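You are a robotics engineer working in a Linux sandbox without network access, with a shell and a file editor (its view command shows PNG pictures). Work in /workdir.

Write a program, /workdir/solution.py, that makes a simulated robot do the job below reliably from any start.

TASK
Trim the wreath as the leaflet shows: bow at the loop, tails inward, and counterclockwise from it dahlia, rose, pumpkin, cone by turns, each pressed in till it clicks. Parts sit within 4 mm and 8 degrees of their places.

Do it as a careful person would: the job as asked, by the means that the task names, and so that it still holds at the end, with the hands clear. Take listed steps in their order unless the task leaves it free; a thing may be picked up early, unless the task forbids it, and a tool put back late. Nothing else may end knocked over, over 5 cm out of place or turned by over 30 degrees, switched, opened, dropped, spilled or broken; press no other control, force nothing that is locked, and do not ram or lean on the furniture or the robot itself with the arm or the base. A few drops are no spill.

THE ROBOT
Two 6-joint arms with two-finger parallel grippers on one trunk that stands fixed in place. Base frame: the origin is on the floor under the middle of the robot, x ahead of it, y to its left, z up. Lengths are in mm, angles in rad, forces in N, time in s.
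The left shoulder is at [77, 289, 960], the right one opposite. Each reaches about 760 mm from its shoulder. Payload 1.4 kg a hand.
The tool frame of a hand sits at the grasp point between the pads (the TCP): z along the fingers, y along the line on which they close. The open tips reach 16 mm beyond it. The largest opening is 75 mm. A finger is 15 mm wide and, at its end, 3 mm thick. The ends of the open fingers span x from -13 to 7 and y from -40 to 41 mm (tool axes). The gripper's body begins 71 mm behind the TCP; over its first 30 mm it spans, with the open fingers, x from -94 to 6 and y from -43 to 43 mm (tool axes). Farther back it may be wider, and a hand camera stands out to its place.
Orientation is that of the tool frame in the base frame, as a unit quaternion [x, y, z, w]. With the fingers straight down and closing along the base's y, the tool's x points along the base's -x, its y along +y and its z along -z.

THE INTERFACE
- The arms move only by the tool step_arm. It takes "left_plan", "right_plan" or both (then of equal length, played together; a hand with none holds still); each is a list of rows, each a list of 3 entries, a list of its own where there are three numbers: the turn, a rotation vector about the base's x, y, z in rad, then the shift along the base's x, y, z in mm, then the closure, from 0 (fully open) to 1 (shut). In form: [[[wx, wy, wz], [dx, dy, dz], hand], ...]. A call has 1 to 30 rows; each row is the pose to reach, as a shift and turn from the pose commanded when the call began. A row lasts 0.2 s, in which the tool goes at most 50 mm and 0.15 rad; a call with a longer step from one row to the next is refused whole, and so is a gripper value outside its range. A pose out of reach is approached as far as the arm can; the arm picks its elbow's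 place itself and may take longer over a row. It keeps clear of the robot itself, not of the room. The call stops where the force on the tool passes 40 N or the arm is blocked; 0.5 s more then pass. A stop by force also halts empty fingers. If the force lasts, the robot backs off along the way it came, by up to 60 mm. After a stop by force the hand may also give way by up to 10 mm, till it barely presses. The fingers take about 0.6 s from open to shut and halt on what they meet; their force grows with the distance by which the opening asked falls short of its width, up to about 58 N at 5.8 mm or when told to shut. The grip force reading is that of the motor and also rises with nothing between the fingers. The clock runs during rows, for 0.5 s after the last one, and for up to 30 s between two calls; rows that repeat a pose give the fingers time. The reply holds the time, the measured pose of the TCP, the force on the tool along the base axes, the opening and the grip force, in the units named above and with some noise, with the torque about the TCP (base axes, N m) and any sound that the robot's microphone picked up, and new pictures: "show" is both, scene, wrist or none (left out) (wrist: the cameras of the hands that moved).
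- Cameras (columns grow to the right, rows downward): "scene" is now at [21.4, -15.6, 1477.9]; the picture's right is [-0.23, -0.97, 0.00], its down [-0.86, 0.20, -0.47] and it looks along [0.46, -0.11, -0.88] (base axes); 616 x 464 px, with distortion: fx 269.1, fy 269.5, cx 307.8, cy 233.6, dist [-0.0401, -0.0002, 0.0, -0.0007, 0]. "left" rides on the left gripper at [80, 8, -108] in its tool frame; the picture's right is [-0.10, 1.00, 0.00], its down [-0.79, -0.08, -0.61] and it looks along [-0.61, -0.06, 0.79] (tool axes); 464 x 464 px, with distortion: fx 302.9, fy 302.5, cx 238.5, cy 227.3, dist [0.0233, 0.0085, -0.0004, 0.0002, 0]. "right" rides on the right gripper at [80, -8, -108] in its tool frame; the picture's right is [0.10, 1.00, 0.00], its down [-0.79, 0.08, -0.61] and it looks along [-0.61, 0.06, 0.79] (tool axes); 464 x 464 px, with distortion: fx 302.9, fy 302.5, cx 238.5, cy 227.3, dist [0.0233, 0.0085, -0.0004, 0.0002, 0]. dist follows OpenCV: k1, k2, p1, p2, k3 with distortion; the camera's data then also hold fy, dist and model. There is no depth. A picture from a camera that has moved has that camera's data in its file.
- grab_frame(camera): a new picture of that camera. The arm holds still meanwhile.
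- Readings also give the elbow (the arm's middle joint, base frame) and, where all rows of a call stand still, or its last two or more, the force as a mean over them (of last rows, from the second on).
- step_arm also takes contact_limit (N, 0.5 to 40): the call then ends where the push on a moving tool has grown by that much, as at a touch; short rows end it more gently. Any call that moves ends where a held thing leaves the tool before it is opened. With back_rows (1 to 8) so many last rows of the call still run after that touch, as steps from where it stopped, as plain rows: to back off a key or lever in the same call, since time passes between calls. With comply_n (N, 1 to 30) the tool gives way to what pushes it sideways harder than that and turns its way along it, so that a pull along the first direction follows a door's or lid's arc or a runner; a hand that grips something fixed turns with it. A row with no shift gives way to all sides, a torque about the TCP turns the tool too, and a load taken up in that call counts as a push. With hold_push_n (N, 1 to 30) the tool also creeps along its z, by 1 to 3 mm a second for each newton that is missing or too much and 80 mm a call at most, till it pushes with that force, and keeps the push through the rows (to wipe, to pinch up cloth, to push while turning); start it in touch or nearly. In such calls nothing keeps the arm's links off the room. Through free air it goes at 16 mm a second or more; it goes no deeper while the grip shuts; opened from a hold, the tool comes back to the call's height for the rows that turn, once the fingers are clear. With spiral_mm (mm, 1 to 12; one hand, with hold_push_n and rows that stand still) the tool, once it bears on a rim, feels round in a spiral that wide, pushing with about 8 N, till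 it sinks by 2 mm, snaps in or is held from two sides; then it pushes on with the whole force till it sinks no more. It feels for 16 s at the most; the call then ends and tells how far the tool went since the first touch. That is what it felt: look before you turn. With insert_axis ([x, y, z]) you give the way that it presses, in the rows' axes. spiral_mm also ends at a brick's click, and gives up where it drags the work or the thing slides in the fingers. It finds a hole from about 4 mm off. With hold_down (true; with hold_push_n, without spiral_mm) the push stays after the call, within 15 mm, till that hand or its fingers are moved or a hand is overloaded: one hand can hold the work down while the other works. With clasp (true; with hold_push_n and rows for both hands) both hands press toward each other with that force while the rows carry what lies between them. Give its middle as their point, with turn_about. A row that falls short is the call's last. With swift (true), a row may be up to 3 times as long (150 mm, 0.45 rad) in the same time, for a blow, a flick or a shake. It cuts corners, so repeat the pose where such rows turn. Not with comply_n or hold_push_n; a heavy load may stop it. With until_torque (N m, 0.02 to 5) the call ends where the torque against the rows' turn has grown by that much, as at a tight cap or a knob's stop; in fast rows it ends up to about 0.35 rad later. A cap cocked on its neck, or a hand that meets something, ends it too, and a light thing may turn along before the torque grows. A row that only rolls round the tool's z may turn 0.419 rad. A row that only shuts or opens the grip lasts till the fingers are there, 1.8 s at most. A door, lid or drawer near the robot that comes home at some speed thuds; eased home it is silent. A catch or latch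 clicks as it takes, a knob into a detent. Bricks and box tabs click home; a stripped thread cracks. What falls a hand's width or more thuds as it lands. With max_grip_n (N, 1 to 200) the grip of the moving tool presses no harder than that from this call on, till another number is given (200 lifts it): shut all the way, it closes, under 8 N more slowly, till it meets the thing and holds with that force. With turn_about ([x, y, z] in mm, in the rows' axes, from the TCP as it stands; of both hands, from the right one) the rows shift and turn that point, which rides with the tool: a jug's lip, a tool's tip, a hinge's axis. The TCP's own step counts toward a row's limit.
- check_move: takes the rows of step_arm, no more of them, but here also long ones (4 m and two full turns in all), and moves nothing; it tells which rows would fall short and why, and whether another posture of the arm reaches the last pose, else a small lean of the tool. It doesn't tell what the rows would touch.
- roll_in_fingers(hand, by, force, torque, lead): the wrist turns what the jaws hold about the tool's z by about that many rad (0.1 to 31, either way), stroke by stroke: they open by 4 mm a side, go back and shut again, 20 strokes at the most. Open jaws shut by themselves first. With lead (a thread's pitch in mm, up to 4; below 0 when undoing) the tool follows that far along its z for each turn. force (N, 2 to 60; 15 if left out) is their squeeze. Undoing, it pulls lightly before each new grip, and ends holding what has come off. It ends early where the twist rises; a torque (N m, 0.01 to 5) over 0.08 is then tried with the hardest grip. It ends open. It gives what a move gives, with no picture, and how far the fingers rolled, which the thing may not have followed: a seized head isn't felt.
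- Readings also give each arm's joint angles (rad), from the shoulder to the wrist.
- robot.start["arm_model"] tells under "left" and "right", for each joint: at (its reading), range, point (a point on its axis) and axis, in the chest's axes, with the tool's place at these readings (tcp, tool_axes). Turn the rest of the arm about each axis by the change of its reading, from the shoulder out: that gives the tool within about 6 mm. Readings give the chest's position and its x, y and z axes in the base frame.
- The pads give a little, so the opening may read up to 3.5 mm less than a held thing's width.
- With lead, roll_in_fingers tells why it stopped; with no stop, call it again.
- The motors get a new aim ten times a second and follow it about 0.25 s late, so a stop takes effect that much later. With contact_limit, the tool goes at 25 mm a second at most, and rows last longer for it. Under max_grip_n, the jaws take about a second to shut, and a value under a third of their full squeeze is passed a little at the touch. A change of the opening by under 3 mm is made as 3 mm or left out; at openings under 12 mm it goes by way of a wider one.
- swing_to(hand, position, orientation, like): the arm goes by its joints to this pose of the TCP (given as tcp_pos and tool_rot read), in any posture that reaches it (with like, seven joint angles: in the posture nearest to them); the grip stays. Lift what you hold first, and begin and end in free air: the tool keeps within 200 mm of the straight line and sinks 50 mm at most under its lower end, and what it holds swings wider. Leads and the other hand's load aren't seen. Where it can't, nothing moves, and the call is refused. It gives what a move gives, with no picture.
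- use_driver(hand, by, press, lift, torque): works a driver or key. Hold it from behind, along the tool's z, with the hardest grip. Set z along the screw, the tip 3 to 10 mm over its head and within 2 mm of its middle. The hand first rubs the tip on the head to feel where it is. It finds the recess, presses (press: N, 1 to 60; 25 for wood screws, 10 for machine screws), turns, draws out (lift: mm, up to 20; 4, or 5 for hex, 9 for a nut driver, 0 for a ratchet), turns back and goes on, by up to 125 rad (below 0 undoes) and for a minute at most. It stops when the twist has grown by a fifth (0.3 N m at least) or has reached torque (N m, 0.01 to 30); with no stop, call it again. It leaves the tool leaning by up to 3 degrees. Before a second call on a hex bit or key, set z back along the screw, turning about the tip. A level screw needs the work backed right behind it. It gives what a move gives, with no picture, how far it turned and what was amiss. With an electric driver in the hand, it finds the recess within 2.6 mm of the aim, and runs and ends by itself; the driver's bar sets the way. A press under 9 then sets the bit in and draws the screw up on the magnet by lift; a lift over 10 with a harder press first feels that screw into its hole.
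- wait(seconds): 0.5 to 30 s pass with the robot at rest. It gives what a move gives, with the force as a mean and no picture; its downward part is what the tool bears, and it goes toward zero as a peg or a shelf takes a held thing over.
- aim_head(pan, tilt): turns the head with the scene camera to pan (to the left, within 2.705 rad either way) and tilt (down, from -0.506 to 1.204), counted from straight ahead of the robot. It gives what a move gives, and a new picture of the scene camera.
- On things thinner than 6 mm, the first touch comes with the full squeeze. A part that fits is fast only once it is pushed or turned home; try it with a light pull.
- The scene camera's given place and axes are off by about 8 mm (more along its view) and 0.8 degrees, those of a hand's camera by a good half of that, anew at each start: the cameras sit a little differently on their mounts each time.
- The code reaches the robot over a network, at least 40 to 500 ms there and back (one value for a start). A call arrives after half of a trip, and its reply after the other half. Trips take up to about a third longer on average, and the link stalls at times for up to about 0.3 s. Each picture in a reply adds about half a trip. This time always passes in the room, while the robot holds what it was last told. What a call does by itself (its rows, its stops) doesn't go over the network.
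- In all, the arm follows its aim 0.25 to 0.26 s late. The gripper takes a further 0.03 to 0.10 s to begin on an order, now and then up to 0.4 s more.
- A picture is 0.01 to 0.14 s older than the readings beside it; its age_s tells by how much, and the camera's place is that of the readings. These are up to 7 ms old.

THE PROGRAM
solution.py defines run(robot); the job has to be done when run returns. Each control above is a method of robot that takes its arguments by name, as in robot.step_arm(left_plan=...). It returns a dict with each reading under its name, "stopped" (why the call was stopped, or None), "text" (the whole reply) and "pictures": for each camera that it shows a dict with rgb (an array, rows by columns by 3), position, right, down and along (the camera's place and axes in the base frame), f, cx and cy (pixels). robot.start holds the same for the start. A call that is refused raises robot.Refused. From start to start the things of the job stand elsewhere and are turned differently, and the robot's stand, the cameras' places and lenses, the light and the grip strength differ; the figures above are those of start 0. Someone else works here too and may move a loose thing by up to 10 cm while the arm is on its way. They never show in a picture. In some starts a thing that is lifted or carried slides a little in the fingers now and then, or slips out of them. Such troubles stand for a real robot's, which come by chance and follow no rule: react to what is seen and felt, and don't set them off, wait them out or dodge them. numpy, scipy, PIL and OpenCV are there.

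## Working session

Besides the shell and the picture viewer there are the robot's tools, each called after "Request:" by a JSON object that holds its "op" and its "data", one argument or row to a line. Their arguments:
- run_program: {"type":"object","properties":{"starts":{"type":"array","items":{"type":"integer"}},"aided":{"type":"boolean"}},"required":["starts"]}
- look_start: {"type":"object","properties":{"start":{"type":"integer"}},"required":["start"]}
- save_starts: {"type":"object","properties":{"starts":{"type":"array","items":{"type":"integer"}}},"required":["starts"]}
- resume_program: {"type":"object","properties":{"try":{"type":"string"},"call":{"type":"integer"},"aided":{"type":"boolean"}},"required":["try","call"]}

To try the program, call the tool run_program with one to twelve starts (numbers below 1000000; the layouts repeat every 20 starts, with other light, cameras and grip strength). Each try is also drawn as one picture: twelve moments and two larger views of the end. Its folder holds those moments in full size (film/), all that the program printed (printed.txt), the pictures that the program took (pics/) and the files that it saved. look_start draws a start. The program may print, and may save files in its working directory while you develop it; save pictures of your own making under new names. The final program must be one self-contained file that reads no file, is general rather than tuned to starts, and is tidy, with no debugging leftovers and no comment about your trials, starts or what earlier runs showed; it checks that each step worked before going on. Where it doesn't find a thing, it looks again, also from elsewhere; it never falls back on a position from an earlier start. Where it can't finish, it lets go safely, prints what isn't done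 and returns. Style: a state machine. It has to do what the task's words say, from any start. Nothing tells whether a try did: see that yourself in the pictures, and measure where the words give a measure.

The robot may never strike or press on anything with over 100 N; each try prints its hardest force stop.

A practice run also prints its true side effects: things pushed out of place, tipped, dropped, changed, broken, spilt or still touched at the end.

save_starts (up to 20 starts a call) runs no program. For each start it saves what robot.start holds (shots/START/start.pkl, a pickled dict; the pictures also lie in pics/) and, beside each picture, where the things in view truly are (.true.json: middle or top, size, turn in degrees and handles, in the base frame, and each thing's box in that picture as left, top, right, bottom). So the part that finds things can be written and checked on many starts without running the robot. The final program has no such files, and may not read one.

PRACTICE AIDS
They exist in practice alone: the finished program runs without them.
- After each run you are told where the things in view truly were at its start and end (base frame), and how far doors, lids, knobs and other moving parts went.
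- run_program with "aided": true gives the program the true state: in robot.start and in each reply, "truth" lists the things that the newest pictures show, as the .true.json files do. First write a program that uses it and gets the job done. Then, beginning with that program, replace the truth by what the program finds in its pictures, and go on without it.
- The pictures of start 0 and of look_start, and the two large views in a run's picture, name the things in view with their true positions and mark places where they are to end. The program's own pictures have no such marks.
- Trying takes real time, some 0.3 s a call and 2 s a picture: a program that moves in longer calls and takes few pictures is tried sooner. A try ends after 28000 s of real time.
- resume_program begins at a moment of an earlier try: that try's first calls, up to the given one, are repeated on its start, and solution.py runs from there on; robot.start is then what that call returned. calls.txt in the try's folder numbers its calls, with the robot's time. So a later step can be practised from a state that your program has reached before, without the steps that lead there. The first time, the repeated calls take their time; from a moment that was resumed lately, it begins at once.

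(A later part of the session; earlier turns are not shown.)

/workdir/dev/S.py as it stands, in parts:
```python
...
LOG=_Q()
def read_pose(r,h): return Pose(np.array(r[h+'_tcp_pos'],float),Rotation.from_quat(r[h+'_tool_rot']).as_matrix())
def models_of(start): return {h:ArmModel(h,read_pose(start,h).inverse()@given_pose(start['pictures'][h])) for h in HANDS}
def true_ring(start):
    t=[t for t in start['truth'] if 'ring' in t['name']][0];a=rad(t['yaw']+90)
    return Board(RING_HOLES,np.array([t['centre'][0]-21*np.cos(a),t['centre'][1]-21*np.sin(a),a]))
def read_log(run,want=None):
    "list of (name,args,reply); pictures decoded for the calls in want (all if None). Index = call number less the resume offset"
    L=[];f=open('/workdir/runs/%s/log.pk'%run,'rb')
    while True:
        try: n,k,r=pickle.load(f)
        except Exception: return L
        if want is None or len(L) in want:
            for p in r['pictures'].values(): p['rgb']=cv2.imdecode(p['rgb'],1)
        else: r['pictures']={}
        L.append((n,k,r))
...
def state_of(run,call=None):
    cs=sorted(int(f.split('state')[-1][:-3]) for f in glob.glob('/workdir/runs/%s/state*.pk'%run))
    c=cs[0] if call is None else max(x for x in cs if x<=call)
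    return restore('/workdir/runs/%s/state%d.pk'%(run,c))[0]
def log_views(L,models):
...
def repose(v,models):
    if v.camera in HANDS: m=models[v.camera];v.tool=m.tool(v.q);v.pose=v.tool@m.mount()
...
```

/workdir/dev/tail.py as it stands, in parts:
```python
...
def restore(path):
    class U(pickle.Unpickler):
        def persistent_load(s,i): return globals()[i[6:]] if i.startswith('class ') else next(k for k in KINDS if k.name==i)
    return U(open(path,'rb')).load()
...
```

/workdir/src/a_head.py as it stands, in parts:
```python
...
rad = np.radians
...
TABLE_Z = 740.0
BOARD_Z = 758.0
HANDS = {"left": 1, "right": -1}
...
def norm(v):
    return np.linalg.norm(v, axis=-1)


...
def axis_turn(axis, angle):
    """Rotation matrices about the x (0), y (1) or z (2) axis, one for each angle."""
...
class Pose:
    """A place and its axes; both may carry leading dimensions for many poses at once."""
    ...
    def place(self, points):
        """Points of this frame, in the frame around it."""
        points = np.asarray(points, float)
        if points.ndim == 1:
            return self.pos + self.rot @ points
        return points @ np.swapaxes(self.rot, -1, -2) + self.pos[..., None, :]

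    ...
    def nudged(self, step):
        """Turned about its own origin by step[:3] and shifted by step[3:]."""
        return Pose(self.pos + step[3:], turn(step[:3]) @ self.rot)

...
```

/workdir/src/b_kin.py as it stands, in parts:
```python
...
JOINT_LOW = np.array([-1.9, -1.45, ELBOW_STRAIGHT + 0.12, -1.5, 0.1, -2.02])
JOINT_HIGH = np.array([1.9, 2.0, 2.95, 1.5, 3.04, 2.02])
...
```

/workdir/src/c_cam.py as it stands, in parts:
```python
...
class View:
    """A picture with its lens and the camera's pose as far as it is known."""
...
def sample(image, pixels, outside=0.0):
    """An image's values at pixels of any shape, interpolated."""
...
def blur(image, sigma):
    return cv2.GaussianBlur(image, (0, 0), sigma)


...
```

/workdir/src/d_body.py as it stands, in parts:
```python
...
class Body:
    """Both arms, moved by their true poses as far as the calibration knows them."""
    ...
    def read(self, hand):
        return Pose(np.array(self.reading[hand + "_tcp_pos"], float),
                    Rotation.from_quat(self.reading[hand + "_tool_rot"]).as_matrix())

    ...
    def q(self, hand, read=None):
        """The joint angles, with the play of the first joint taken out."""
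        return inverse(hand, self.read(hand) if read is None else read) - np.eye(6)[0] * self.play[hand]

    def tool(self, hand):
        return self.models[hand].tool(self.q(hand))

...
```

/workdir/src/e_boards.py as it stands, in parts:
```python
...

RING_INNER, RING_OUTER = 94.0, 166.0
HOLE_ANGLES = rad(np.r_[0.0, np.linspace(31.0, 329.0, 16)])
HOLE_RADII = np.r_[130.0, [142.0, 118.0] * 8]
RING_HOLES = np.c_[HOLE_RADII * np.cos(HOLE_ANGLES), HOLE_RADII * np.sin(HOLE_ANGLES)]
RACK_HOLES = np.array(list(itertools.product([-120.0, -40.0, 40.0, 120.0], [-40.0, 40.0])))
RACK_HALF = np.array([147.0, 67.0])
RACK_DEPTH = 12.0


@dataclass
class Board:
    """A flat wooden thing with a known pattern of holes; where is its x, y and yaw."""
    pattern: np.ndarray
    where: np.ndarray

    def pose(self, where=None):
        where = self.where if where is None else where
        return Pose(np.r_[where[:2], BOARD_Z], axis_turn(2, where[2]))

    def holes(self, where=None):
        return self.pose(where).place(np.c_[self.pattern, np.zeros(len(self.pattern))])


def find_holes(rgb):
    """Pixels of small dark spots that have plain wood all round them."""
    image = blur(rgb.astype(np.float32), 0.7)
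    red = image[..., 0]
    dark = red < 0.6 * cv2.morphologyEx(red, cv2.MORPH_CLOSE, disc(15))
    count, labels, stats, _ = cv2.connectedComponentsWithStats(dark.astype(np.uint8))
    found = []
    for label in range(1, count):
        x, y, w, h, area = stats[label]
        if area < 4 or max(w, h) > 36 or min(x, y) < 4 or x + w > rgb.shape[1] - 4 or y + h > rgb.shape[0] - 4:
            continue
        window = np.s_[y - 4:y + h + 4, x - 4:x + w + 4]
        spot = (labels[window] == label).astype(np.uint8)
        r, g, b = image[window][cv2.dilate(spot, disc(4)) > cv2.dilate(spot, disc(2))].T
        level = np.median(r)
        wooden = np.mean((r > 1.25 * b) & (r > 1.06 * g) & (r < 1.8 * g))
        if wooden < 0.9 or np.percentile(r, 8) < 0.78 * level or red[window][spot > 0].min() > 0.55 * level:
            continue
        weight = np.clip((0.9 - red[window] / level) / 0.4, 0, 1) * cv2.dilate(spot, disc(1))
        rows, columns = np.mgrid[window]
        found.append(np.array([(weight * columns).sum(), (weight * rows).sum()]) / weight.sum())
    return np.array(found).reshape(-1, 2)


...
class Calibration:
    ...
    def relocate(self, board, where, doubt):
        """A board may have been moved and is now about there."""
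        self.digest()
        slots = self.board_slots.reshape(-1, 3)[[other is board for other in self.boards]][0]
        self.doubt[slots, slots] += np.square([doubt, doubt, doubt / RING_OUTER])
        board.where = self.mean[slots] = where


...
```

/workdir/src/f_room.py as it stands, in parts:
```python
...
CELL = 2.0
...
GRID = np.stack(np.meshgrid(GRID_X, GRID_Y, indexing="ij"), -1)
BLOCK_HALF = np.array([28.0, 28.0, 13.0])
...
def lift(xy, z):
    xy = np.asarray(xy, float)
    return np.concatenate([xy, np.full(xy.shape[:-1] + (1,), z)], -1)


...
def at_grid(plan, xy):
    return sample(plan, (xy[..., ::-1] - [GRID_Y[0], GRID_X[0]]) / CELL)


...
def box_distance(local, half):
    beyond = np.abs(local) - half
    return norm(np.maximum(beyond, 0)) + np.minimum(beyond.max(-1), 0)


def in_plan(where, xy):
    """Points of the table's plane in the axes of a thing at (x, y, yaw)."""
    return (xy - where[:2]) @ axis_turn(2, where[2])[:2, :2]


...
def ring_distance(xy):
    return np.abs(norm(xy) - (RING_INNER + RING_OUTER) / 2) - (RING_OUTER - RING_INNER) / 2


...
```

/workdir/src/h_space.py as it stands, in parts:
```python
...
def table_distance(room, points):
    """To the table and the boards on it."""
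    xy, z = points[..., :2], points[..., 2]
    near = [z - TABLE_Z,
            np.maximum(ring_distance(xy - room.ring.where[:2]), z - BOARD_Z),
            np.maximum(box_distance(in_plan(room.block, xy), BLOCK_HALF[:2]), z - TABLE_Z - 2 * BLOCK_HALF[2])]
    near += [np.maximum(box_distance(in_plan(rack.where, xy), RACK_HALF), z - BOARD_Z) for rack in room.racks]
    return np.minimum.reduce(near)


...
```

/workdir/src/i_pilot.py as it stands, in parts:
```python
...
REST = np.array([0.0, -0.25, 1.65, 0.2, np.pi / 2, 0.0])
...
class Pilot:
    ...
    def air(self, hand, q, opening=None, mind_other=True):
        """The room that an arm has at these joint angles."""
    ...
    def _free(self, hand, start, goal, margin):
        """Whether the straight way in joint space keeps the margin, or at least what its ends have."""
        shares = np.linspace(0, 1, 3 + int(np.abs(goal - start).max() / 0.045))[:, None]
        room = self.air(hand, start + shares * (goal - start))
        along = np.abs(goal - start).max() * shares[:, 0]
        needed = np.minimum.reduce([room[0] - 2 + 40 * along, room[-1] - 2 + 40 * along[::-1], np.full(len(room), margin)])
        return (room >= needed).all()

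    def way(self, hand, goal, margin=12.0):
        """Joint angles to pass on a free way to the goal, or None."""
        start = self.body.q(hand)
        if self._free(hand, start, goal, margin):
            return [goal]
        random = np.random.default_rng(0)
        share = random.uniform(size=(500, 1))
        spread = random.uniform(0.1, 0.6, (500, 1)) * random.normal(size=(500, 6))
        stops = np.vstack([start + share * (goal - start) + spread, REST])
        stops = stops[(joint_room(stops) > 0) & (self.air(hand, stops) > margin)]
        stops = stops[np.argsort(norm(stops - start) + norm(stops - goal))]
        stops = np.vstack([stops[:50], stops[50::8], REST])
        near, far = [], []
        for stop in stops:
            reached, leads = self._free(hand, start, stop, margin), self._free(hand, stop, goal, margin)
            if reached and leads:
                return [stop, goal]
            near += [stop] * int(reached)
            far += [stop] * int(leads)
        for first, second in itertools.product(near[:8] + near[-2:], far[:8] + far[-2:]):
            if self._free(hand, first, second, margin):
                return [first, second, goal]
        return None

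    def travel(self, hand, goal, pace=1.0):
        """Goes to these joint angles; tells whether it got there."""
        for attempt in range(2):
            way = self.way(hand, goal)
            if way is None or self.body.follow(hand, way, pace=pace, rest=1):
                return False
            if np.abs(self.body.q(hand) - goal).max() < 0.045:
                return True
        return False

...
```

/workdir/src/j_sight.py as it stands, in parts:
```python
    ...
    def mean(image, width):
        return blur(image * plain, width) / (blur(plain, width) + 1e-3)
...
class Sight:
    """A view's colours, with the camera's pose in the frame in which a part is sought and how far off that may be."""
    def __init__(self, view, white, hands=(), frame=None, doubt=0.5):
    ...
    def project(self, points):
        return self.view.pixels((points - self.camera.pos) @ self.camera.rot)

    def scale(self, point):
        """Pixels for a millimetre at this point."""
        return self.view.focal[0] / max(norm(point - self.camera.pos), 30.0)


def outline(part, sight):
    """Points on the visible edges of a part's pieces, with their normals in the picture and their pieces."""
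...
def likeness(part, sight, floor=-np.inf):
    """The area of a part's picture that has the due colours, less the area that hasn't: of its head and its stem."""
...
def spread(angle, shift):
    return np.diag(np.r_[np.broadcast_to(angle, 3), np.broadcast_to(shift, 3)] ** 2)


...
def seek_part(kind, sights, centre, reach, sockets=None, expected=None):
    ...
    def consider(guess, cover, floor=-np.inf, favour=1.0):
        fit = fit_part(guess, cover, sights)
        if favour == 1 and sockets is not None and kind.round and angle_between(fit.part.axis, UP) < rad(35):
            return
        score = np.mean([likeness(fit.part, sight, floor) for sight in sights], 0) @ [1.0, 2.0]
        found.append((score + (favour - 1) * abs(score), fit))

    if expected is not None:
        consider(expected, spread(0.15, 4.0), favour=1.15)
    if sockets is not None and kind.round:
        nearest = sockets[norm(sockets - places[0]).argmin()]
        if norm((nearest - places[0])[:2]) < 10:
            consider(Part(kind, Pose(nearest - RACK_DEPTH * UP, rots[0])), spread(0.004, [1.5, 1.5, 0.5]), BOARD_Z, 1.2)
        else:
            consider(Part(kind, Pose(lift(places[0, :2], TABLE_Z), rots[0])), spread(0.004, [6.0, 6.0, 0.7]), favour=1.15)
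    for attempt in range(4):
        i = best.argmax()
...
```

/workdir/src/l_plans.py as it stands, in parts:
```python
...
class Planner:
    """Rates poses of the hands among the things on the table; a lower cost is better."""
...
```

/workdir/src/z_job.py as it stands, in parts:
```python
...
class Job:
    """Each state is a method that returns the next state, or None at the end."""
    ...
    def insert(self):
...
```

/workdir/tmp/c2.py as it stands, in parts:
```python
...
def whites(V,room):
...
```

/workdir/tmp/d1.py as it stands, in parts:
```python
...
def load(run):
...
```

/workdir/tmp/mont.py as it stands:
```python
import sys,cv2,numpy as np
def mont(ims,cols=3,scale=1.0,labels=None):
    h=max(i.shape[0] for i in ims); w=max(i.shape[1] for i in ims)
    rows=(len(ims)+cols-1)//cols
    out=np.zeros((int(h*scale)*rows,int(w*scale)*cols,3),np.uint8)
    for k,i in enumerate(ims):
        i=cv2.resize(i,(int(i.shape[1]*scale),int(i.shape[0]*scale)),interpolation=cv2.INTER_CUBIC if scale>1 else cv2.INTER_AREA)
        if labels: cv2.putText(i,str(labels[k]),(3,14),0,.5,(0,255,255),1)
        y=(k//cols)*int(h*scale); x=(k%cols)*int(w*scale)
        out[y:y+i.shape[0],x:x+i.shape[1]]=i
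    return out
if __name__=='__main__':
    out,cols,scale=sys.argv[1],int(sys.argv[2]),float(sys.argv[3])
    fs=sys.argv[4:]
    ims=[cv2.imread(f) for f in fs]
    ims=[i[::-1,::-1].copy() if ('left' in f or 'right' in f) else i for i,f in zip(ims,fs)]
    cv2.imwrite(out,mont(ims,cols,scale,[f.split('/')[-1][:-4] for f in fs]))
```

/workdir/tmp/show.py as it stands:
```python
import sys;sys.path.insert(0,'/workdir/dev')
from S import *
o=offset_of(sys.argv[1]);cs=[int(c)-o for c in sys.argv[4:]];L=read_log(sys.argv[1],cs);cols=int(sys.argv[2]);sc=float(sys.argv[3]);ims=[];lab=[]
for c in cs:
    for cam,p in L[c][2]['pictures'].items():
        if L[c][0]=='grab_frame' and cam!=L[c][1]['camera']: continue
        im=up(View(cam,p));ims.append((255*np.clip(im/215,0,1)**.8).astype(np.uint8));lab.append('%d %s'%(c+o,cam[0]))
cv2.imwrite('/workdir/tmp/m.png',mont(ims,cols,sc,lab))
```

```bash
cd /workdir && cat src/f_room.py; python3 - <<'E'
import sys;sys.path.insert(0,'/workdir/dev')
from S import *
L=read_log('017_start7',[])
for t in L[5][2].get('truth',[])[:5]: print(t)
print([ (i,len(r.get('truth') or [])) for i,(n,k,r) in enumerate(L[:20])])
E
cat runs/017_start7/printed.txt | tail -5; python3 tmp/show.py 017_start7 4 1.0 44 46 48 56 57 73 74 90 91
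```

```text
# ---------------------------------------------------------------- the table, from the head's picture

CELL = 2.0
GRID_X, GRID_Y = np.arange(120.0, 1000.0, CELL), np.arange(-760.0, 760.0, CELL)
GRID = np.stack(np.meshgrid(GRID_X, GRID_Y, indexing="ij"), -1)
BLOCK_HALF = np.array([28.0, 28.0, 13.0])
LEAFLET_WIDTH, LEAFLET_RISE = 420.0, np.array([148.0, 0.0, 265.0])


def lift(xy, z):
    xy = np.asarray(xy, float)
    return np.concatenate([xy, np.full(xy.shape[:-1] + (1,), z)], -1)


def from_above(view, image, z):
    return sample(image, view.project(lift(GRID, z)))


def at_grid(plan, xy):
    return sample(plan, (xy[..., ::-1] - [GRID_Y[0], GRID_X[0]]) / CELL)


def peak(plan):
    index = np.unravel_index(plan.argmax(), plan.shape)
    return GRID[index], plan[index]


def box_distance(local, half):
    beyond = np.abs(local) - half
    return norm(np.maximum(beyond, 0)) + np.minimum(beyond.max(-1), 0)


def in_plan(where, xy):
    """Points of the table's plane in the axes of a thing at (x, y, yaw)."""
    return (xy - where[:2]) @ axis_turn(2, where[2])[:2, :2]


def stencil_fit(plan, outline, size):
    """For every cell, how well a shape there is filled and has an empty border."""
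    steps = np.arange(-size, size + 1, CELL)
    distance = outline(np.stack(np.meshgrid(steps, steps, indexing="ij"), -1))
    body, border = distance < -3, (distance > 5) & (distance < 17)
    return cv2.filter2D(plan.astype(np.float32), -1, body / body.sum() - border / border.sum(),
                        borderType=cv2.BORDER_CONSTANT)


def ring_distance(xy):
    return np.abs(norm(xy) - (RING_INNER + RING_OUTER) / 2) - (RING_OUTER - RING_INNER) / 2


def fit_dots(dots, pattern, centre, yaws):
    """The place near a centre at which a pattern of holes covers most dark dots."""
    shifts = centre + np.array(list(itertools.product(np.arange(-12.0, 12.1, 1.5), repeat=2)))
    turned = pattern @ np.swapaxes(axis_turn(2, yaws)[:, :2, :2], 1, 2)
    scores = at_grid(dots, shifts[:, None, None] + turned).mean(-1)
    shift, yaw = np.unravel_index(scores.argmax(), scores.shape)
    return Board(pattern, np.r_[shifts[shift], yaws[yaw]])


def find_leaflet(view, ring):
    """The middle of the leaflet's foot and its yaw, from the four edges of the slanted sheet."""
    light = np.log(blur(view.rgb.astype(np.float32).mean(2), 0.7) + 5)
    along, across = np.linspace(0.03, 0.97, 16)[:, None], np.array([0.0, LEAFLET_WIDTH, 0.0])
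    edges = [((along - 0.5) * across, -unit(LEAFLET_RISE)), ((along - 0.5) * across + LEAFLET_RISE, unit(LEAFLET_RISE)),
             (along * LEAFLET_RISE + across / 2, unit(across)), (along * LEAFLET_RISE - across / 2, -unit(across))]
    feet = ring.where[:2] + np.array(list(itertools.product(np.arange(170.0, 380, 5), np.arange(-220.0, 220, 5))))
    best = (-np.inf, None)
    for yaw in rad(np.arange(-22.0, 22.1, 2)):
        sheets = Pose(lift(feet, TABLE_Z), axis_turn(2, yaw))
        steps = [sample(light, view.project(sheets.place(points - 5 * out)))
                 - sample(light, view.project(sheets.place(points + 5 * out))) for points, out in edges]
        scores = np.clip(np.concatenate(steps, 1), -0.2, 0.2).mean(1)
        if scores.max() > best[0]:
            best = (scores.max(), np.r_[feet[scores.argmax()], yaw])
    return best[1]


def strongest_step(profile, places, allowed):
    change = np.convolve(profile, np.r_[np.ones(6), -np.ones(6)], "same")
    return places[np.where(allowed, change, -np.inf).argmax()]


@dataclass
class Room:
    """The fixed things; block and leaflet are (x, y, yaw), wall is a y and front an x."""
    ring: Board
    racks: list
    block: np.ndarray
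    leaflet: np.ndarray
    wall: float
    front: float

    @property
    def left(self):
        """How far to the left the job's things may lie."""
        return max([rack.where[1] for rack in self.racks] + [self.ring.where[1] + 260]) + 215


def find_room(view):
    """Finds the ring, the racks and the table's bounds; None if no ring is in the picture."""
    top = from_above(view, view.rgb, BOARD_Z).astype(np.float32) + 1
    middle = (np.abs(GRID[..., 0] - 560) < 240) & (np.abs(GRID[..., 1]) < 400)
    plain = top.max(2) < 1.3 * top.min(2)
    top /= np.median(top[middle & plain], 0) if (middle & plain).any() else top.mean()
    red, green, blue = np.moveaxis(top, 2, 0)
    centre, fit = peak(stencil_fit(blue < 0.8 * np.maximum(red, green), ring_distance, 186))
    if fit < 0.6:
        return None
    dots = np.clip(1 - red / cv2.morphologyEx(red, cv2.MORPH_CLOSE, disc(4)), 0, 0.5)
    wood = (blue < 0.75 * red) & (green > 0.66 * red) & (green < 0.92 * red) & (red > 0.55)
    dots = blur(dots * (blur(wood.astype(np.float32), 2.0) > 0.45), 0.8)
    ring = fit_dots(dots, RING_HOLES, centre, rad(np.arange(-180.0, 180)))
    wood &= norm(GRID - ring.where[:2]) > RING_OUTER + 8
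    racks = []
    for side in HANDS.values():
        fits = stencil_fit(wood, lambda xy: box_distance(xy, RACK_HALF), 166)
        centre, fit = peak(fits * (np.abs(side * (GRID[..., 1] - ring.where[1]) - 300) < 140))
        if fit > 0.45:
            racks.append(fit_dots(dots, RACK_HOLES, centre, rad(np.arange(-8.0, 8.1))))
            wood &= box_distance(in_plan(racks[-1].where, GRID), RACK_HALF) > 14
    right = min([rack.where[1] - RACK_HALF[1] for rack in racks] + [ring.where[1] - RING_OUTER])
    low = np.log(from_above(view, view.rgb, TABLE_Z).astype(np.float32) + 1)
    beside = low[np.abs(GRID_X - ring.where[0] - 100) < 220]
    warmth = np.percentile(beside[..., 0] - beside[..., 2], 20, 0)
    wall = strongest_step(warmth, GRID_Y, np.abs(GRID_Y - right + 190) < 110)
    before = low[:, np.abs(GRID_Y - ring.where[1]) < 330]
    front = strongest_step(np.median(before[..., 2], 1), GRID_X,
                           (GRID_X > GRID_X[8]) & (GRID_X < ring.where[0] - RING_OUTER - 5))
    wood &= (GRID[..., 0] > front + 15) & (GRID[..., 1] > wall) & (GRID[..., 1] < right)
    block, _ = peak(stencil_fit(wood, lambda xy: box_distance(xy, BLOCK_HALF[:2]), 46))
    return Room(ring, racks, np.r_[block, 0.0], find_leaflet(view, ring), wall, front)
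{'name': 'wreath ring', 'centre': [508.0, 75.0, 749.0], 'size': [332.0, 374.0, 18.0], 'yaw': -90.0, 'tilt': 0, 'foot_top_z': [740.0, 758.0]}
{'name': 'dahlia pick', 'centre': [486.0, -315.0, 754.0], 'size': [49.0, 47.0, 43.0], 'yaw': -126.0, 'tilt': 60, 'foot_top_z': [719.0, 788.0]}
{'name': 'rose pick', 'centre': [496.0, 464.0, 764.0], 'size': [40.0, 44.0, 48.0], 'yaw': 158.0, 'tilt': 0, 'foot_top_z': [740.0, 788.0]}
{'name': 'pumpkin pick', 'centre': [510.0, -114.0, 758.0], 'size': [43.0, 44.0, 60.0], 'yaw': 20.0, 'tilt': 59, 'foot_top_z': [716.0, 800.0]}
{'name': 'cone pick', 'centre': [357.0, 449.0, 761.0], 'size': [44.0, 44.0, 71.0], 'yaw': 153.0, 'tilt': 100, 'foot_top_z': [724.0, 797.0]}
[(0, 16), (1, 16), (2, 16), (3, 16), (4, 16), (5, 16), (6, 16), (7, 16), (8, 16), (9, 16), (10, 16), (11, 16), (12, 16), (13, 16), (14, 16), (15, 16), (16, 16), (17, 16), (18, 16), (19, 16)]
  File "solution.py", line 2130, in checkpoint
    if state.__name__=='choose' and (len(job.planner.filled)>=4 or job.setbacks>=4) or job.setbacks>=6: raise RuntimeError('enough')
                                                                                                        ^^^^^^^^^^^^^^^^^^^^^^^^^^^^
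RuntimeError: enough
```

View /workdir/tmp/m.png

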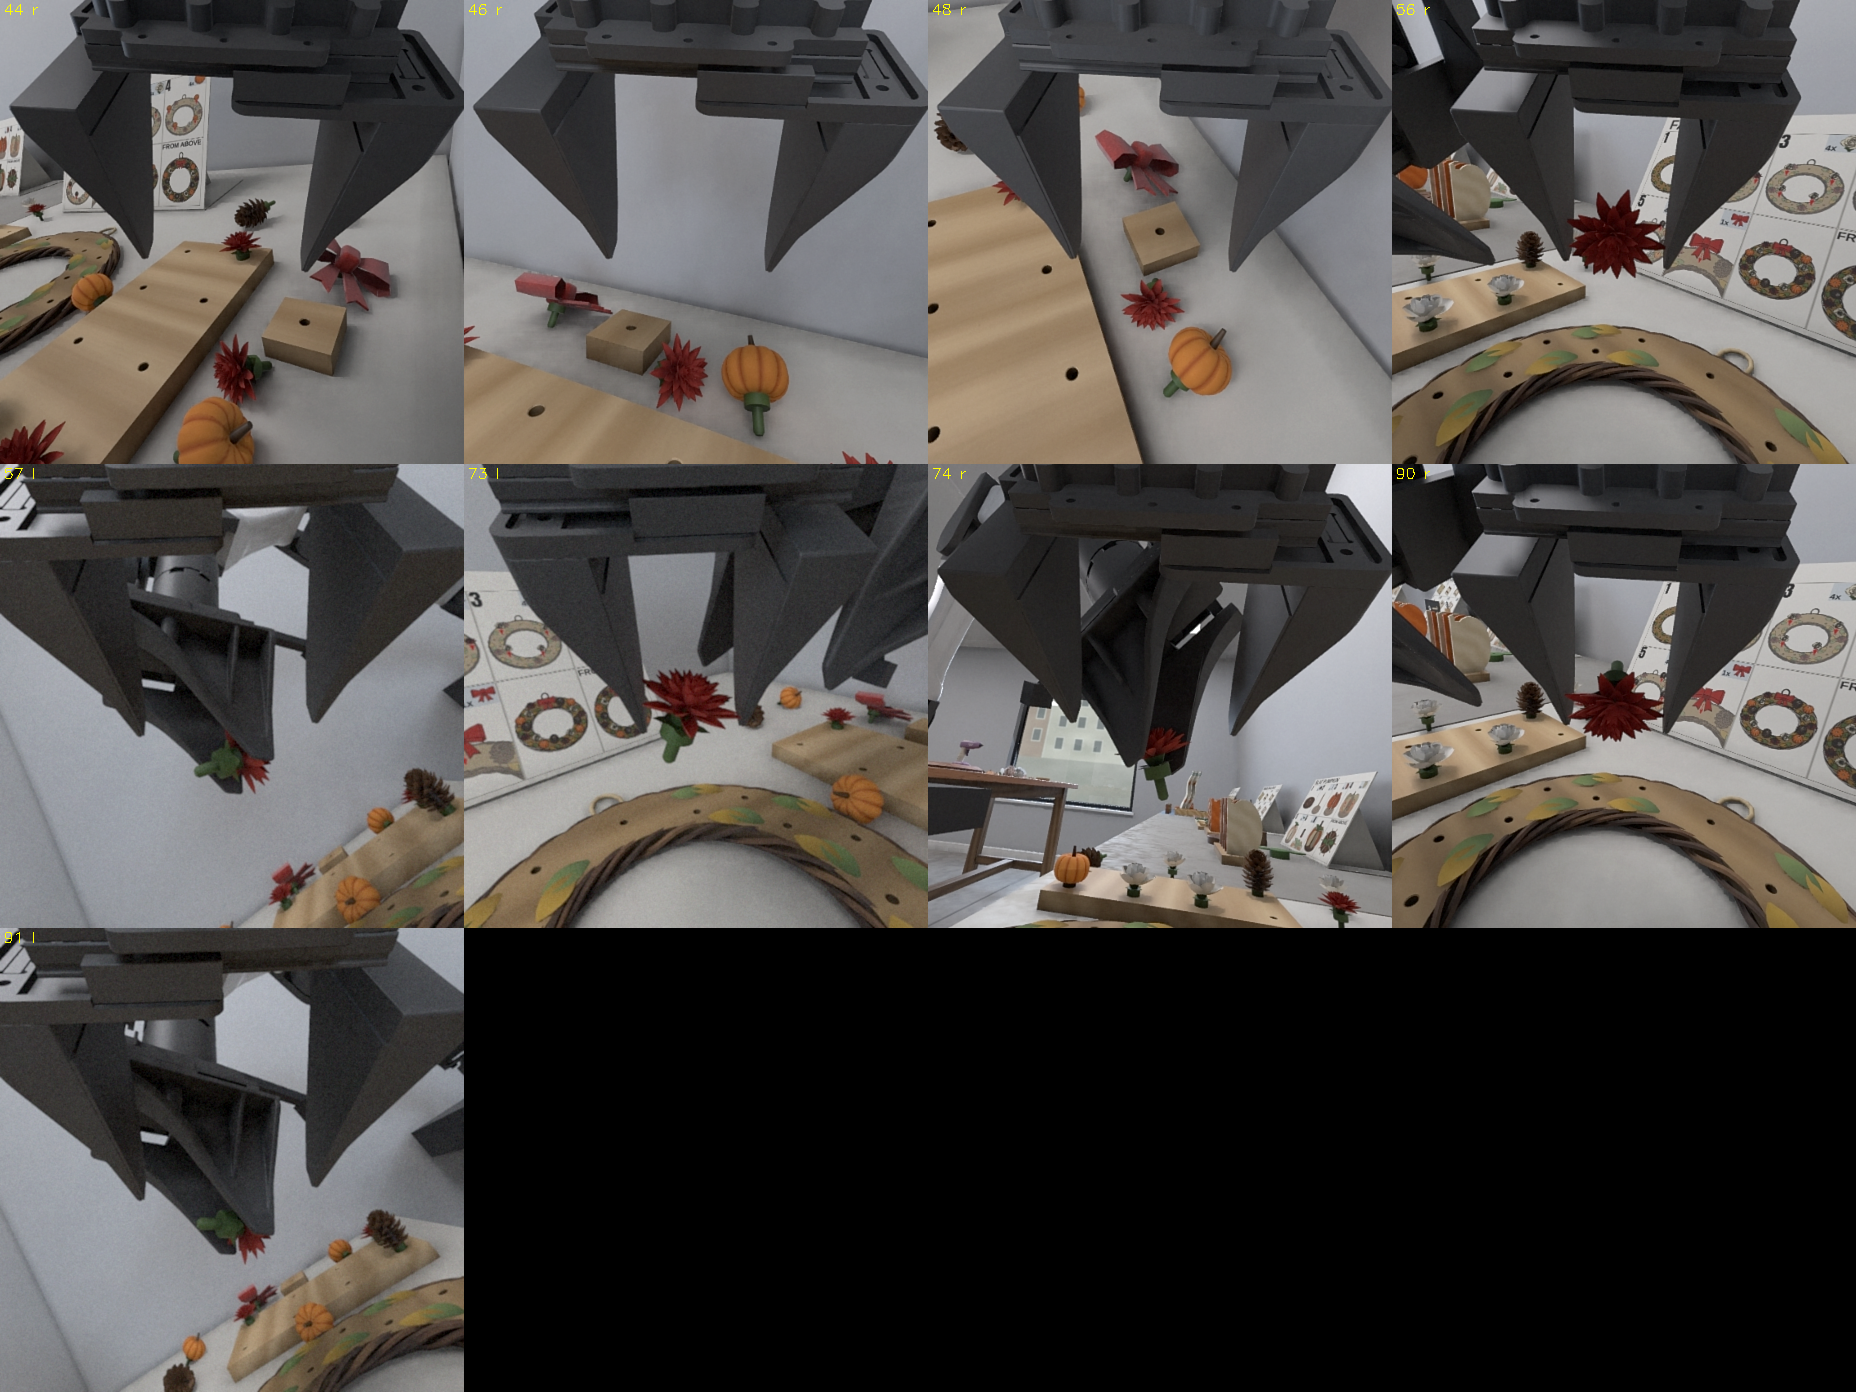

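```bash
cd /workdir && df -h . | tail -1 && du -sh runs && cat >> dev/tail.py <<'E'
def _pickler(f):
    class P(pickle.Pickler):
        def persistent_id(s,o): return o.name if isinstance(o,Kind) else 'class '+o.__name__ if isinstance(o,type) and globals().get(o.__name__) is o and o.__module__==Job.__module__ else None
    return P(f)
_look,_sight,_seek=Body.look,Sight.__init__,seek_part
def _look2(s,hand):
    v=_look(s,hand);v.call=LOG.n;return v
def _sight2(s,view,*a,**k):
    _sight(s,view,*a,**k);s.args=(view,a,k)
def overlay(part,sights,size=200,span=62):
    ims=[]
    for s in sights:
        c=s.project(part.middle-6*part.axis);k=size/(2*span*s.scale(part.middle)/1.2);sg=1 if s.view.camera=='scene' else -1
        M=np.array([[sg*k,0,size/2-sg*k*c[0]],[0,sg*k,size/2-sg*k*c[1]]])
        im=cv2.warpAffine((255*np.clip(s.image[...,::-1]/1.3,0,1)**.7).astype(np.uint8),M,(size,size),flags=cv2.INTER_CUBIC)
        try:
            for p in s.project(outline(part,s)[0])@M[:,:2].T+M[:,2]: cv2.circle(im,(int(p[0]*8),int(p[1]*8)),5,(255,255,0),-1,cv2.LINE_AA,3)
        except Exception: pass
        ims.append(im)
    return np.hstack(ims)
def truth_near(kind,point):
    T=[t for t in LOG.truth or [] if kind.name in t['name']]
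    t=min(T,key=lambda t:norm(np.array(t['centre'])-point),default=None)
    return t and (t['centre'],t['tilt'],t['yaw'])
def seek_part(kind,sights,*a,**k):
    fit,score=_seek(kind,sights,*a,**k)
    if isinstance(LOG,Logged):
        import copy
        os.makedirs('fits',exist_ok=True);name='fits/%04d_%d'%(LOG.n+OFFSET,len([f for f in os.listdir('fits') if f.startswith('%04d'%(LOG.n+OFFSET)) and f.endswith('pk')]));S=[]
        for s in sights: v=copy.copy(s.args[0]);v.rgb=None;S.append((v,*s.args[1:]))
        _pickler(open(name+'.pk','wb')).dump((kind,S,a,k,fit,score,LOG.truth));cv2.imwrite(name+'.png',overlay(fit.part,sights))
    return fit,score
Body.look,Sight.__init__=_look2,_sight2
E
cat >> dev/S.py <<'E'
_logs={}
def load_fit(path):
    kind,S,a,k,fit,score,truth=restore(path);run=path.split('runs/')[1].split('/')[0]
    if run not in _logs:
        _logs.clear();f=open('/workdir/runs/%s/log.pk'%run,'rb');_logs[run]=[]
        try:
            while True: _logs[run].append(pickle.load(f)[2]['pictures'])
        except Exception: pass
    sights=[]
    for v,aa,kk in S: v.rgb=cv2.imdecode(_logs[run][v.call][v.camera]['rgb'],1);sights.append(Sight(v,*aa,**kk))
    return kind,sights,a,k,fit,score,truth
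def tiles(ims,labels,width=1800,out='/workdir/tmp/m.png'):
    rows=[[]];w=0
    for im,l in zip(ims,labels):
        im=im.copy();cv2.putText(im,l,(2,12),0,.42,(0,255,255),1,cv2.LINE_AA);im[:,-2:]=255;im[-1:]=255
        if w+im.shape[1]>width: rows.append([]);w=0
        rows[-1].append(im);w+=im.shape[1]
    rows=[np.hstack(r) for r in rows];W=max(r.shape[1] for r in rows)
    cv2.imwrite(out,np.vstack([np.pad(r,((0,0),(0,W-r.shape[1]),(0,0))) for r in rows]))
E
cat > tmp/h2.py <<'E'
import sys;sys.path.insert(0,'/workdir/dev')
from S import *
import S
run='017_start7';o=41
L=read_log(run,[56-o,57-o]);j=state_of(run,53);V=log_views(L,j.body.models)
V=[v for v in V if v.call in (56-o,57-o)]
for v in V: repose(v,j.body.models)
hands=[(j.body.models[h].tool(V[0].qs[h]),V[0].r[h+'_width']) for h in HANDS];tool=hands[1][0]
sights=[Sight(V[0],j.whites['right'],hands,tool,.3),Sight(V[1],j.whites['left'],hands,tool,1.2)]
held=j.pilot.loads['right'];ims=[];lab=[]
f0=S.fit_part
def fp(g,c,s,**k):
    f=f0(g,c,s,**k);sc=[likeness(f.part,x) for x in s];print(g.axis,f.part.axis,f.part.middle,sc,f.head,f.stem);ims.append(overlay(f.part,s));lab.append('');return f
S.fit_part=fp
fit,score=S._seek(held.kind,sights,held.middle,12.,expected=held)
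for a in range(0,360,60): fp(held.nudged(np.r_[held.pose.rot@[np.cos(rad(a)),np.sin(rad(a)),0]*.35,0,0,0]),spread(.2,4.),sights)
tiles(ims,lab)
E
python3 tmp/h2.py
```

```text
/dev/vda        252G  2.6G   79G   4% /
1.1G	runs
[ 1.   -0.   -0.08] [ 0.99 -0.01 -0.11] [-1.66  0.85  5.96] [array([727.01, -13.56]), array([116.12, 247.83])] 0.4715467572198888 1.0175077433163577
[0.92 0.31 0.25] [0.97 0.16 0.2 ] [-2.4   4.03  8.32] [array([ 681.56, -122.81]), array([ 86.34, 217.73])] 0.3835883725303231 2.832504447417592
[ 0.96 -0.19 -0.21] [ 0.98  0.13 -0.15] [0.57 4.04 1.41] [array([684.78, -10.16]), array([157.21, 137.13])] 0.49817809220774645 2.155058877791177
[ 0.84  0.07 -0.54] [ 0.9   0.27 -0.34] [-3.29  5.9   4.83] [array([709.51,   0.  ]), array([185.98, 281.77])] 0.5023471370641841 17.927569426305574
[ 0.92  0.36 -0.17] [ 0.89  0.38 -0.25] [-3.02  5.    5.61] [array([723.65, -10.3 ]), array([156.97, 258.5 ])] 0.5415830501243518 17.698852199798367
[ 0.94  0.34 -0.06] [ 0.89  0.38 -0.24] [-2.17  2.97  4.8 ] [array([712.23,  -7.42]), array([158.36, 254.6 ])] 0.5488431064768347 17.42996583709975
[0.96 0.15 0.23] [0.99 0.07 0.1 ] [-0.02  0.71  4.35] [array([671.91, -74.53]), array([124.3 , 181.75])] 0.4537537662866955 3.2330065764147466
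[ 0.96 -0.19  0.21] [ 0.98 -0.15  0.11] [-0.85  0.64  6.01] [array([687.64, -77.78]), array([ 96.43, 182.78])] 0.4713410979693438 3.9274866060678204
[ 0.93 -0.34 -0.1 ] [ 0.96 -0.27 -0.08] [-0.97  0.2   4.44] [array([690.81, -21.  ]), array([ 95.28, 178.65])] 0.407220052853138 4.151856945237331
[ 0.91 -0.15 -0.39] [ 0.93  0.09 -0.36] [-2.66  2.52  4.83] [array([698.32,   0.  ]), array([140.37, 280.29])] 0.45358195067537244 18.90000691354153
[ 0.91  0.19 -0.37] [ 0.91  0.31 -0.29] [-2.23  3.33  4.63] [array([712.11,  -0.22]), array([170.78, 267.57])] 0.5054670111633769 17.67860436205997
```

View /workdir/tmp/m.png

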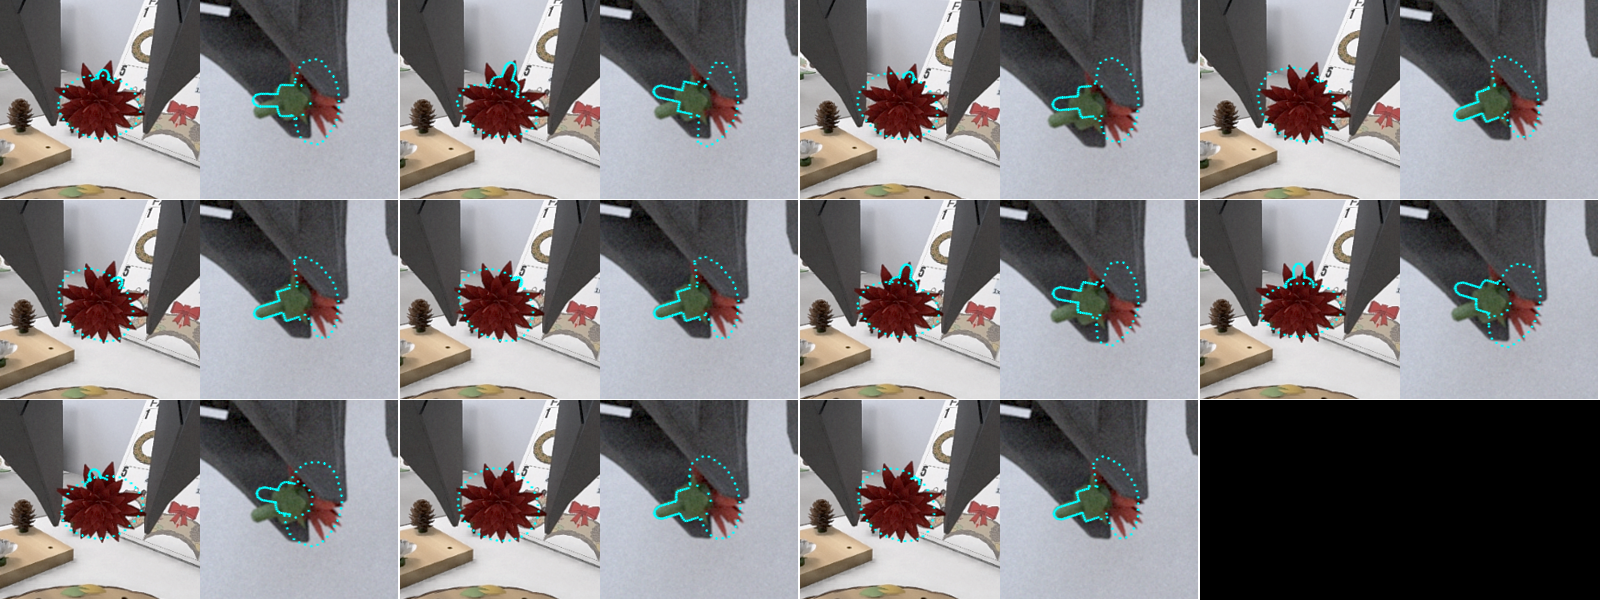

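```bash
cd /workdir && python3 - <<'E'
import re
def sub(f,a,b,n=1):
    s=open(f).read();assert a in s,(f,a);open(f,'w').write(s.replace(a,b) if n==0 else s.replace(a,b,n))
# boards
s=open('src/e_boards.py').read()
a=s.index('RING_INNER');b=s.index('def find_holes')
s=s[:a]+'''RING_INNER, RING_OUTER = 94.0, 166.0
RACK_HALF = np.array([147.0, 67.0])
RACK_DEPTH = 12.0


@dataclass(eq=False)
class Board:
    """A flat wooden thing with a known pattern of holes; where is its x, y and yaw."""
    where: np.ndarray

    def pose(self, where=None):
        where = self.where if where is None else where
        return Pose(np.r_[where[:2], BOARD_Z], axis_turn(2, where[2]))

    def holes(self, where=None):
        return self.pose(where).place(lift(self.PATTERN, 0.0))


class Ring(Board):
    """The wreath: its loop lies on its x axis, and its holes count counterclockwise from there."""
    PATTERN = axis_turn(2, rad(np.r_[0, np.linspace(31, 329, 16)]))[:, :2, 0] * np.r_[130, [142, 118] * 8][:, None]

    @staticmethod
    def outline(xy):
        return np.abs(norm(xy) - (RING_INNER + RING_OUTER) / 2) - (RING_OUTER - RING_INNER) / 2


class Rack(Board):
    PATTERN = np.array(list(itertools.product([-120.0, -40.0, 40.0, 120.0], [-40.0, 40.0])))

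    @staticmethod
    def outline(xy):
        return box_distance(xy, RACK_HALF)


'''+s[b:]
s=s.replace("self.board_slots.reshape(-1, 3)[[other is board for other in self.boards]][0]","self.board_slots.reshape(-1, 3)[self.boards.index(board)]")
open('src/e_boards.py','w').write(s)
f='src/f_room.py'
s=open(f).read()
a=s.index('def ring_distance');b=s.index('def find_leaflet')
s=s[:a]+'''def square_grid(half, step):
    steps = np.arange(-half, half + step / 2, step)
    return np.stack(np.meshgrid(steps, steps, indexing="ij"), -1)


def fit_dots(dots, sort, centre, yaws):
    """The board of this sort, near a centre, whose holes cover most dark dots."""
    shifts = centre + square_grid(12.0, 1.5).reshape(-1, 2)
    patterns = sort.PATTERN @ np.swapaxes(axis_turn(2, yaws)[:, :2, :2], 1, 2)
    scores = at_grid(dots, shifts[:, None, None] + patterns).mean(-1)
    shift, yaw = np.unravel_index(scores.argmax(), scores.shape)
    return sort(np.r_[shifts[shift], yaws[yaw]])


def traced(board, where, before, after):
    """The place in a later picture of a board that stood there in an earlier one."""
    def patch(view, xy):
        return sample(blur(np.log(np.float32(view.rgb) + 10), 0.8), view.project(lift(where[:2] + xy, BOARD_Z)))
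    near, shifts = square_grid(200.0, 4.0), square_grid(120.0, 4.0)
    scene, best = patch(after, square_grid(320.0, 4.0)), (np.inf, where)
    for yaw in rad(np.arange(-40.0, 40.1, 2.0)):
        mask = np.float32(board.outline(near @ axis_turn(2, where[2] + yaw)[:2, :2]) < 10)
        misfit = cv2.matchTemplate(scene, patch(before, near @ axis_turn(2, yaw)[:2, :2]), cv2.TM_SQDIFF, mask=mask)
        if misfit.min() / mask.sum() < best[0]:
            best = (misfit.min() / mask.sum(), where + np.r_[shifts.reshape(-1, 2)[misfit.argmin()], yaw])
    return best[1]


'''+s[b:]
s=s.replace('''    steps = np.arange(-size, size + 1, CELL)
    distance = outline(np.stack(np.meshgrid(steps, steps, indexing="ij"), -1))''','''    distance = outline(square_grid(size, CELL))''')
s=s.replace("ring_distance, 186","Ring.outline, 186").replace("fit_dots(dots, RING_HOLES,","fit_dots(dots, Ring,").replace("lambda xy: box_distance(xy, RACK_HALF), 166","Rack.outline, 166").replace("fit_dots(dots, RACK_HOLES,","fit_dots(dots, Rack,").replace("box_distance(in_plan(racks[-1].where, GRID), RACK_HALF)","Rack.outline(in_plan(racks[-1].where, GRID))").replace("    ring: Board\n","    ring: Ring\n")
s=s.replace('''    @property
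    def left(self):''','''    @property
    def boards(self):
        return [self.ring, *self.racks]

    @property
    def left(self):''')
open(f,'w').write(s)
sub('src/h_space.py','''    near = [z - TABLE_Z,
            np.maximum(ring_distance(xy - room.ring.where[:2]), z - BOARD_Z),
            np.maximum(box_distance(in_plan(room.block, xy), BLOCK_HALF[:2]), z - TABLE_Z - 2 * BLOCK_HALF[2])]
    near += [np.maximum(box_distance(in_plan(rack.where, xy), RACK_HALF), z - BOARD_Z) for rack in room.racks]
    return np.minimum.reduce(near)''','''    block = np.maximum(box_distance(in_plan(room.block, xy), BLOCK_HALF[:2]), z - TABLE_Z - 2 * BLOCK_HALF[2])
    boards = [np.maximum(board.outline(in_plan(board.where, xy)), z - BOARD_Z) for board in room.boards]
    return np.minimum.reduce([z - TABLE_Z, block, *boards])''')
sub('dev/S.py','Board(RING_HOLES,','Ring(')
# pilot
f='src/i_pilot.py';s=open(f).read()
a=s.index('    def way(');b=s.index('    def travel(')
s=s[:a]+'''    def way(self, hand, goal, margin=12.0):
        """Joint angles to pass on a free way to the goal, or None.

        Short steps into roomier air branch out from both ends, till two branches see each other.
        """
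        trees = [[self.body.q(hand)]], [[goal]]
        pair, random = [tree[0] for tree in trees], np.random.default_rng(0)
        for attempt in range(240):
            if pair and self._free(hand, pair[0][-1], pair[1][-1], margin):
                return self._shortened(hand, pair[0] + pair[1][::-1], margin)
            mine, theirs = trees if attempt % 2 else trees[::-1]
            branch, pair = mine[int(len(mine) * random.uniform() ** 0.5)], None
            stops = branch[-1] + random.uniform(0.02, 0.35, (32, 1)) * random.normal(size=(32, 6))
            stops = np.clip(stops, JOINT_LOW + 0.02, JOINT_HIGH - 0.02)
            worth = np.minimum(self.air(hand, stops), 30.0 + attempt) - 25 * norm(stops - theirs[0][0])
            for stop in stops[np.argsort(-worth)[:3]]:
                if self.air(hand, stop) > min(margin, self.air(hand, branch[-1])) and self._free(hand, branch[-1], stop, margin):
                    mine.append(branch + [stop])
                    pair = [mine[-1], min(theirs, key=lambda other: norm(other[-1] - stop))][::1 if attempt % 2 else -1]
                    break
        return None

    def _shortened(self, hand, stops, margin):
        way, here = [], 0
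        while here < len(stops) - 1:
            here = next(far for far in range(len(stops) - 1, here, -1)
                        if far == here + 1 or self._free(hand, stops[here], stops[far], margin))
            way.append(stops[here])
        return way

'''+s[b:]
open(f,'w').write(s)
# sight
sub('src/j_sight.py','''        found.append((score + (favour - 1) * abs(score), fit))''','''        found.append((score + (favour - 1) * abs(score) + 4 * fit.stem, fit))''')
sub('src/j_sight.py','spread(0.15, 4.0), favour=1.15)','spread(0.15, 4.0), favour=1.05)')
E
cat > dev/up16.py <<'E'
def upgrade(job):
    fresh=Job.__new__(Job);old=dict(job.__dict__);B=Body;globals()['Body']=lambda r:job.body;Job.__init__(fresh,None);globals()['Body']=B
    for k,v in fresh.__dict__.items():
        if k not in old or k not in ('body','pilot','room','calibration','scene','whites'): setattr(job,k,v)
    job.body.clicks=0
    for b in job.room.boards: b.__class__=Ring if b is job.room.ring else Rack
    job.planner=Planner(job.pilot);job.places=[b.where for b in job.room.boards]
E
cat > tmp/h1.py <<'E'
import sys;sys.path.insert(0,'/workdir/dev')
from S import *
j=state_of('017_start7',198);P=j.pilot
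for b in j.room.boards: b.__class__=Ring if b is j.room.ring else Rack
t=time.time();w=P.way('left',REST);print(np.array(w),time.time()-t)
L=read_log('017_start7',[1,184-41]);vs=[View('scene',L[i][2]['pictures']['scene']) for i in (1,184-41)]
for v in vs: v.pose=j.scene.pose
j0=state_of('017_start7',41)
for b,b0 in zip(j.room.boards,j0.room.boards):
    t=time.time();print(traced(b,b0.where,*vs)-b0.where,b.where-b0.where,time.time()-t)
E
python3 tmp/h1.py
```

```text
[[ 0.47 -0.09  2.68 -0.59  1.59  0.37]
 [ 0.09 -0.2   2.35  0.16  1.34  0.06]
 [ 0.   -0.25  1.65  0.2   1.57  0.  ]] 0.1779186725616455
[-8.    0.    0.03] [-4.76  0.83  0.03] 0.749269962310791
[0. 0. 0.] [0.28 0.79 0.  ] 0.7517514228820801
[0. 0. 0.] [0.01 0.01 0.  ] 0.757418155670166
```

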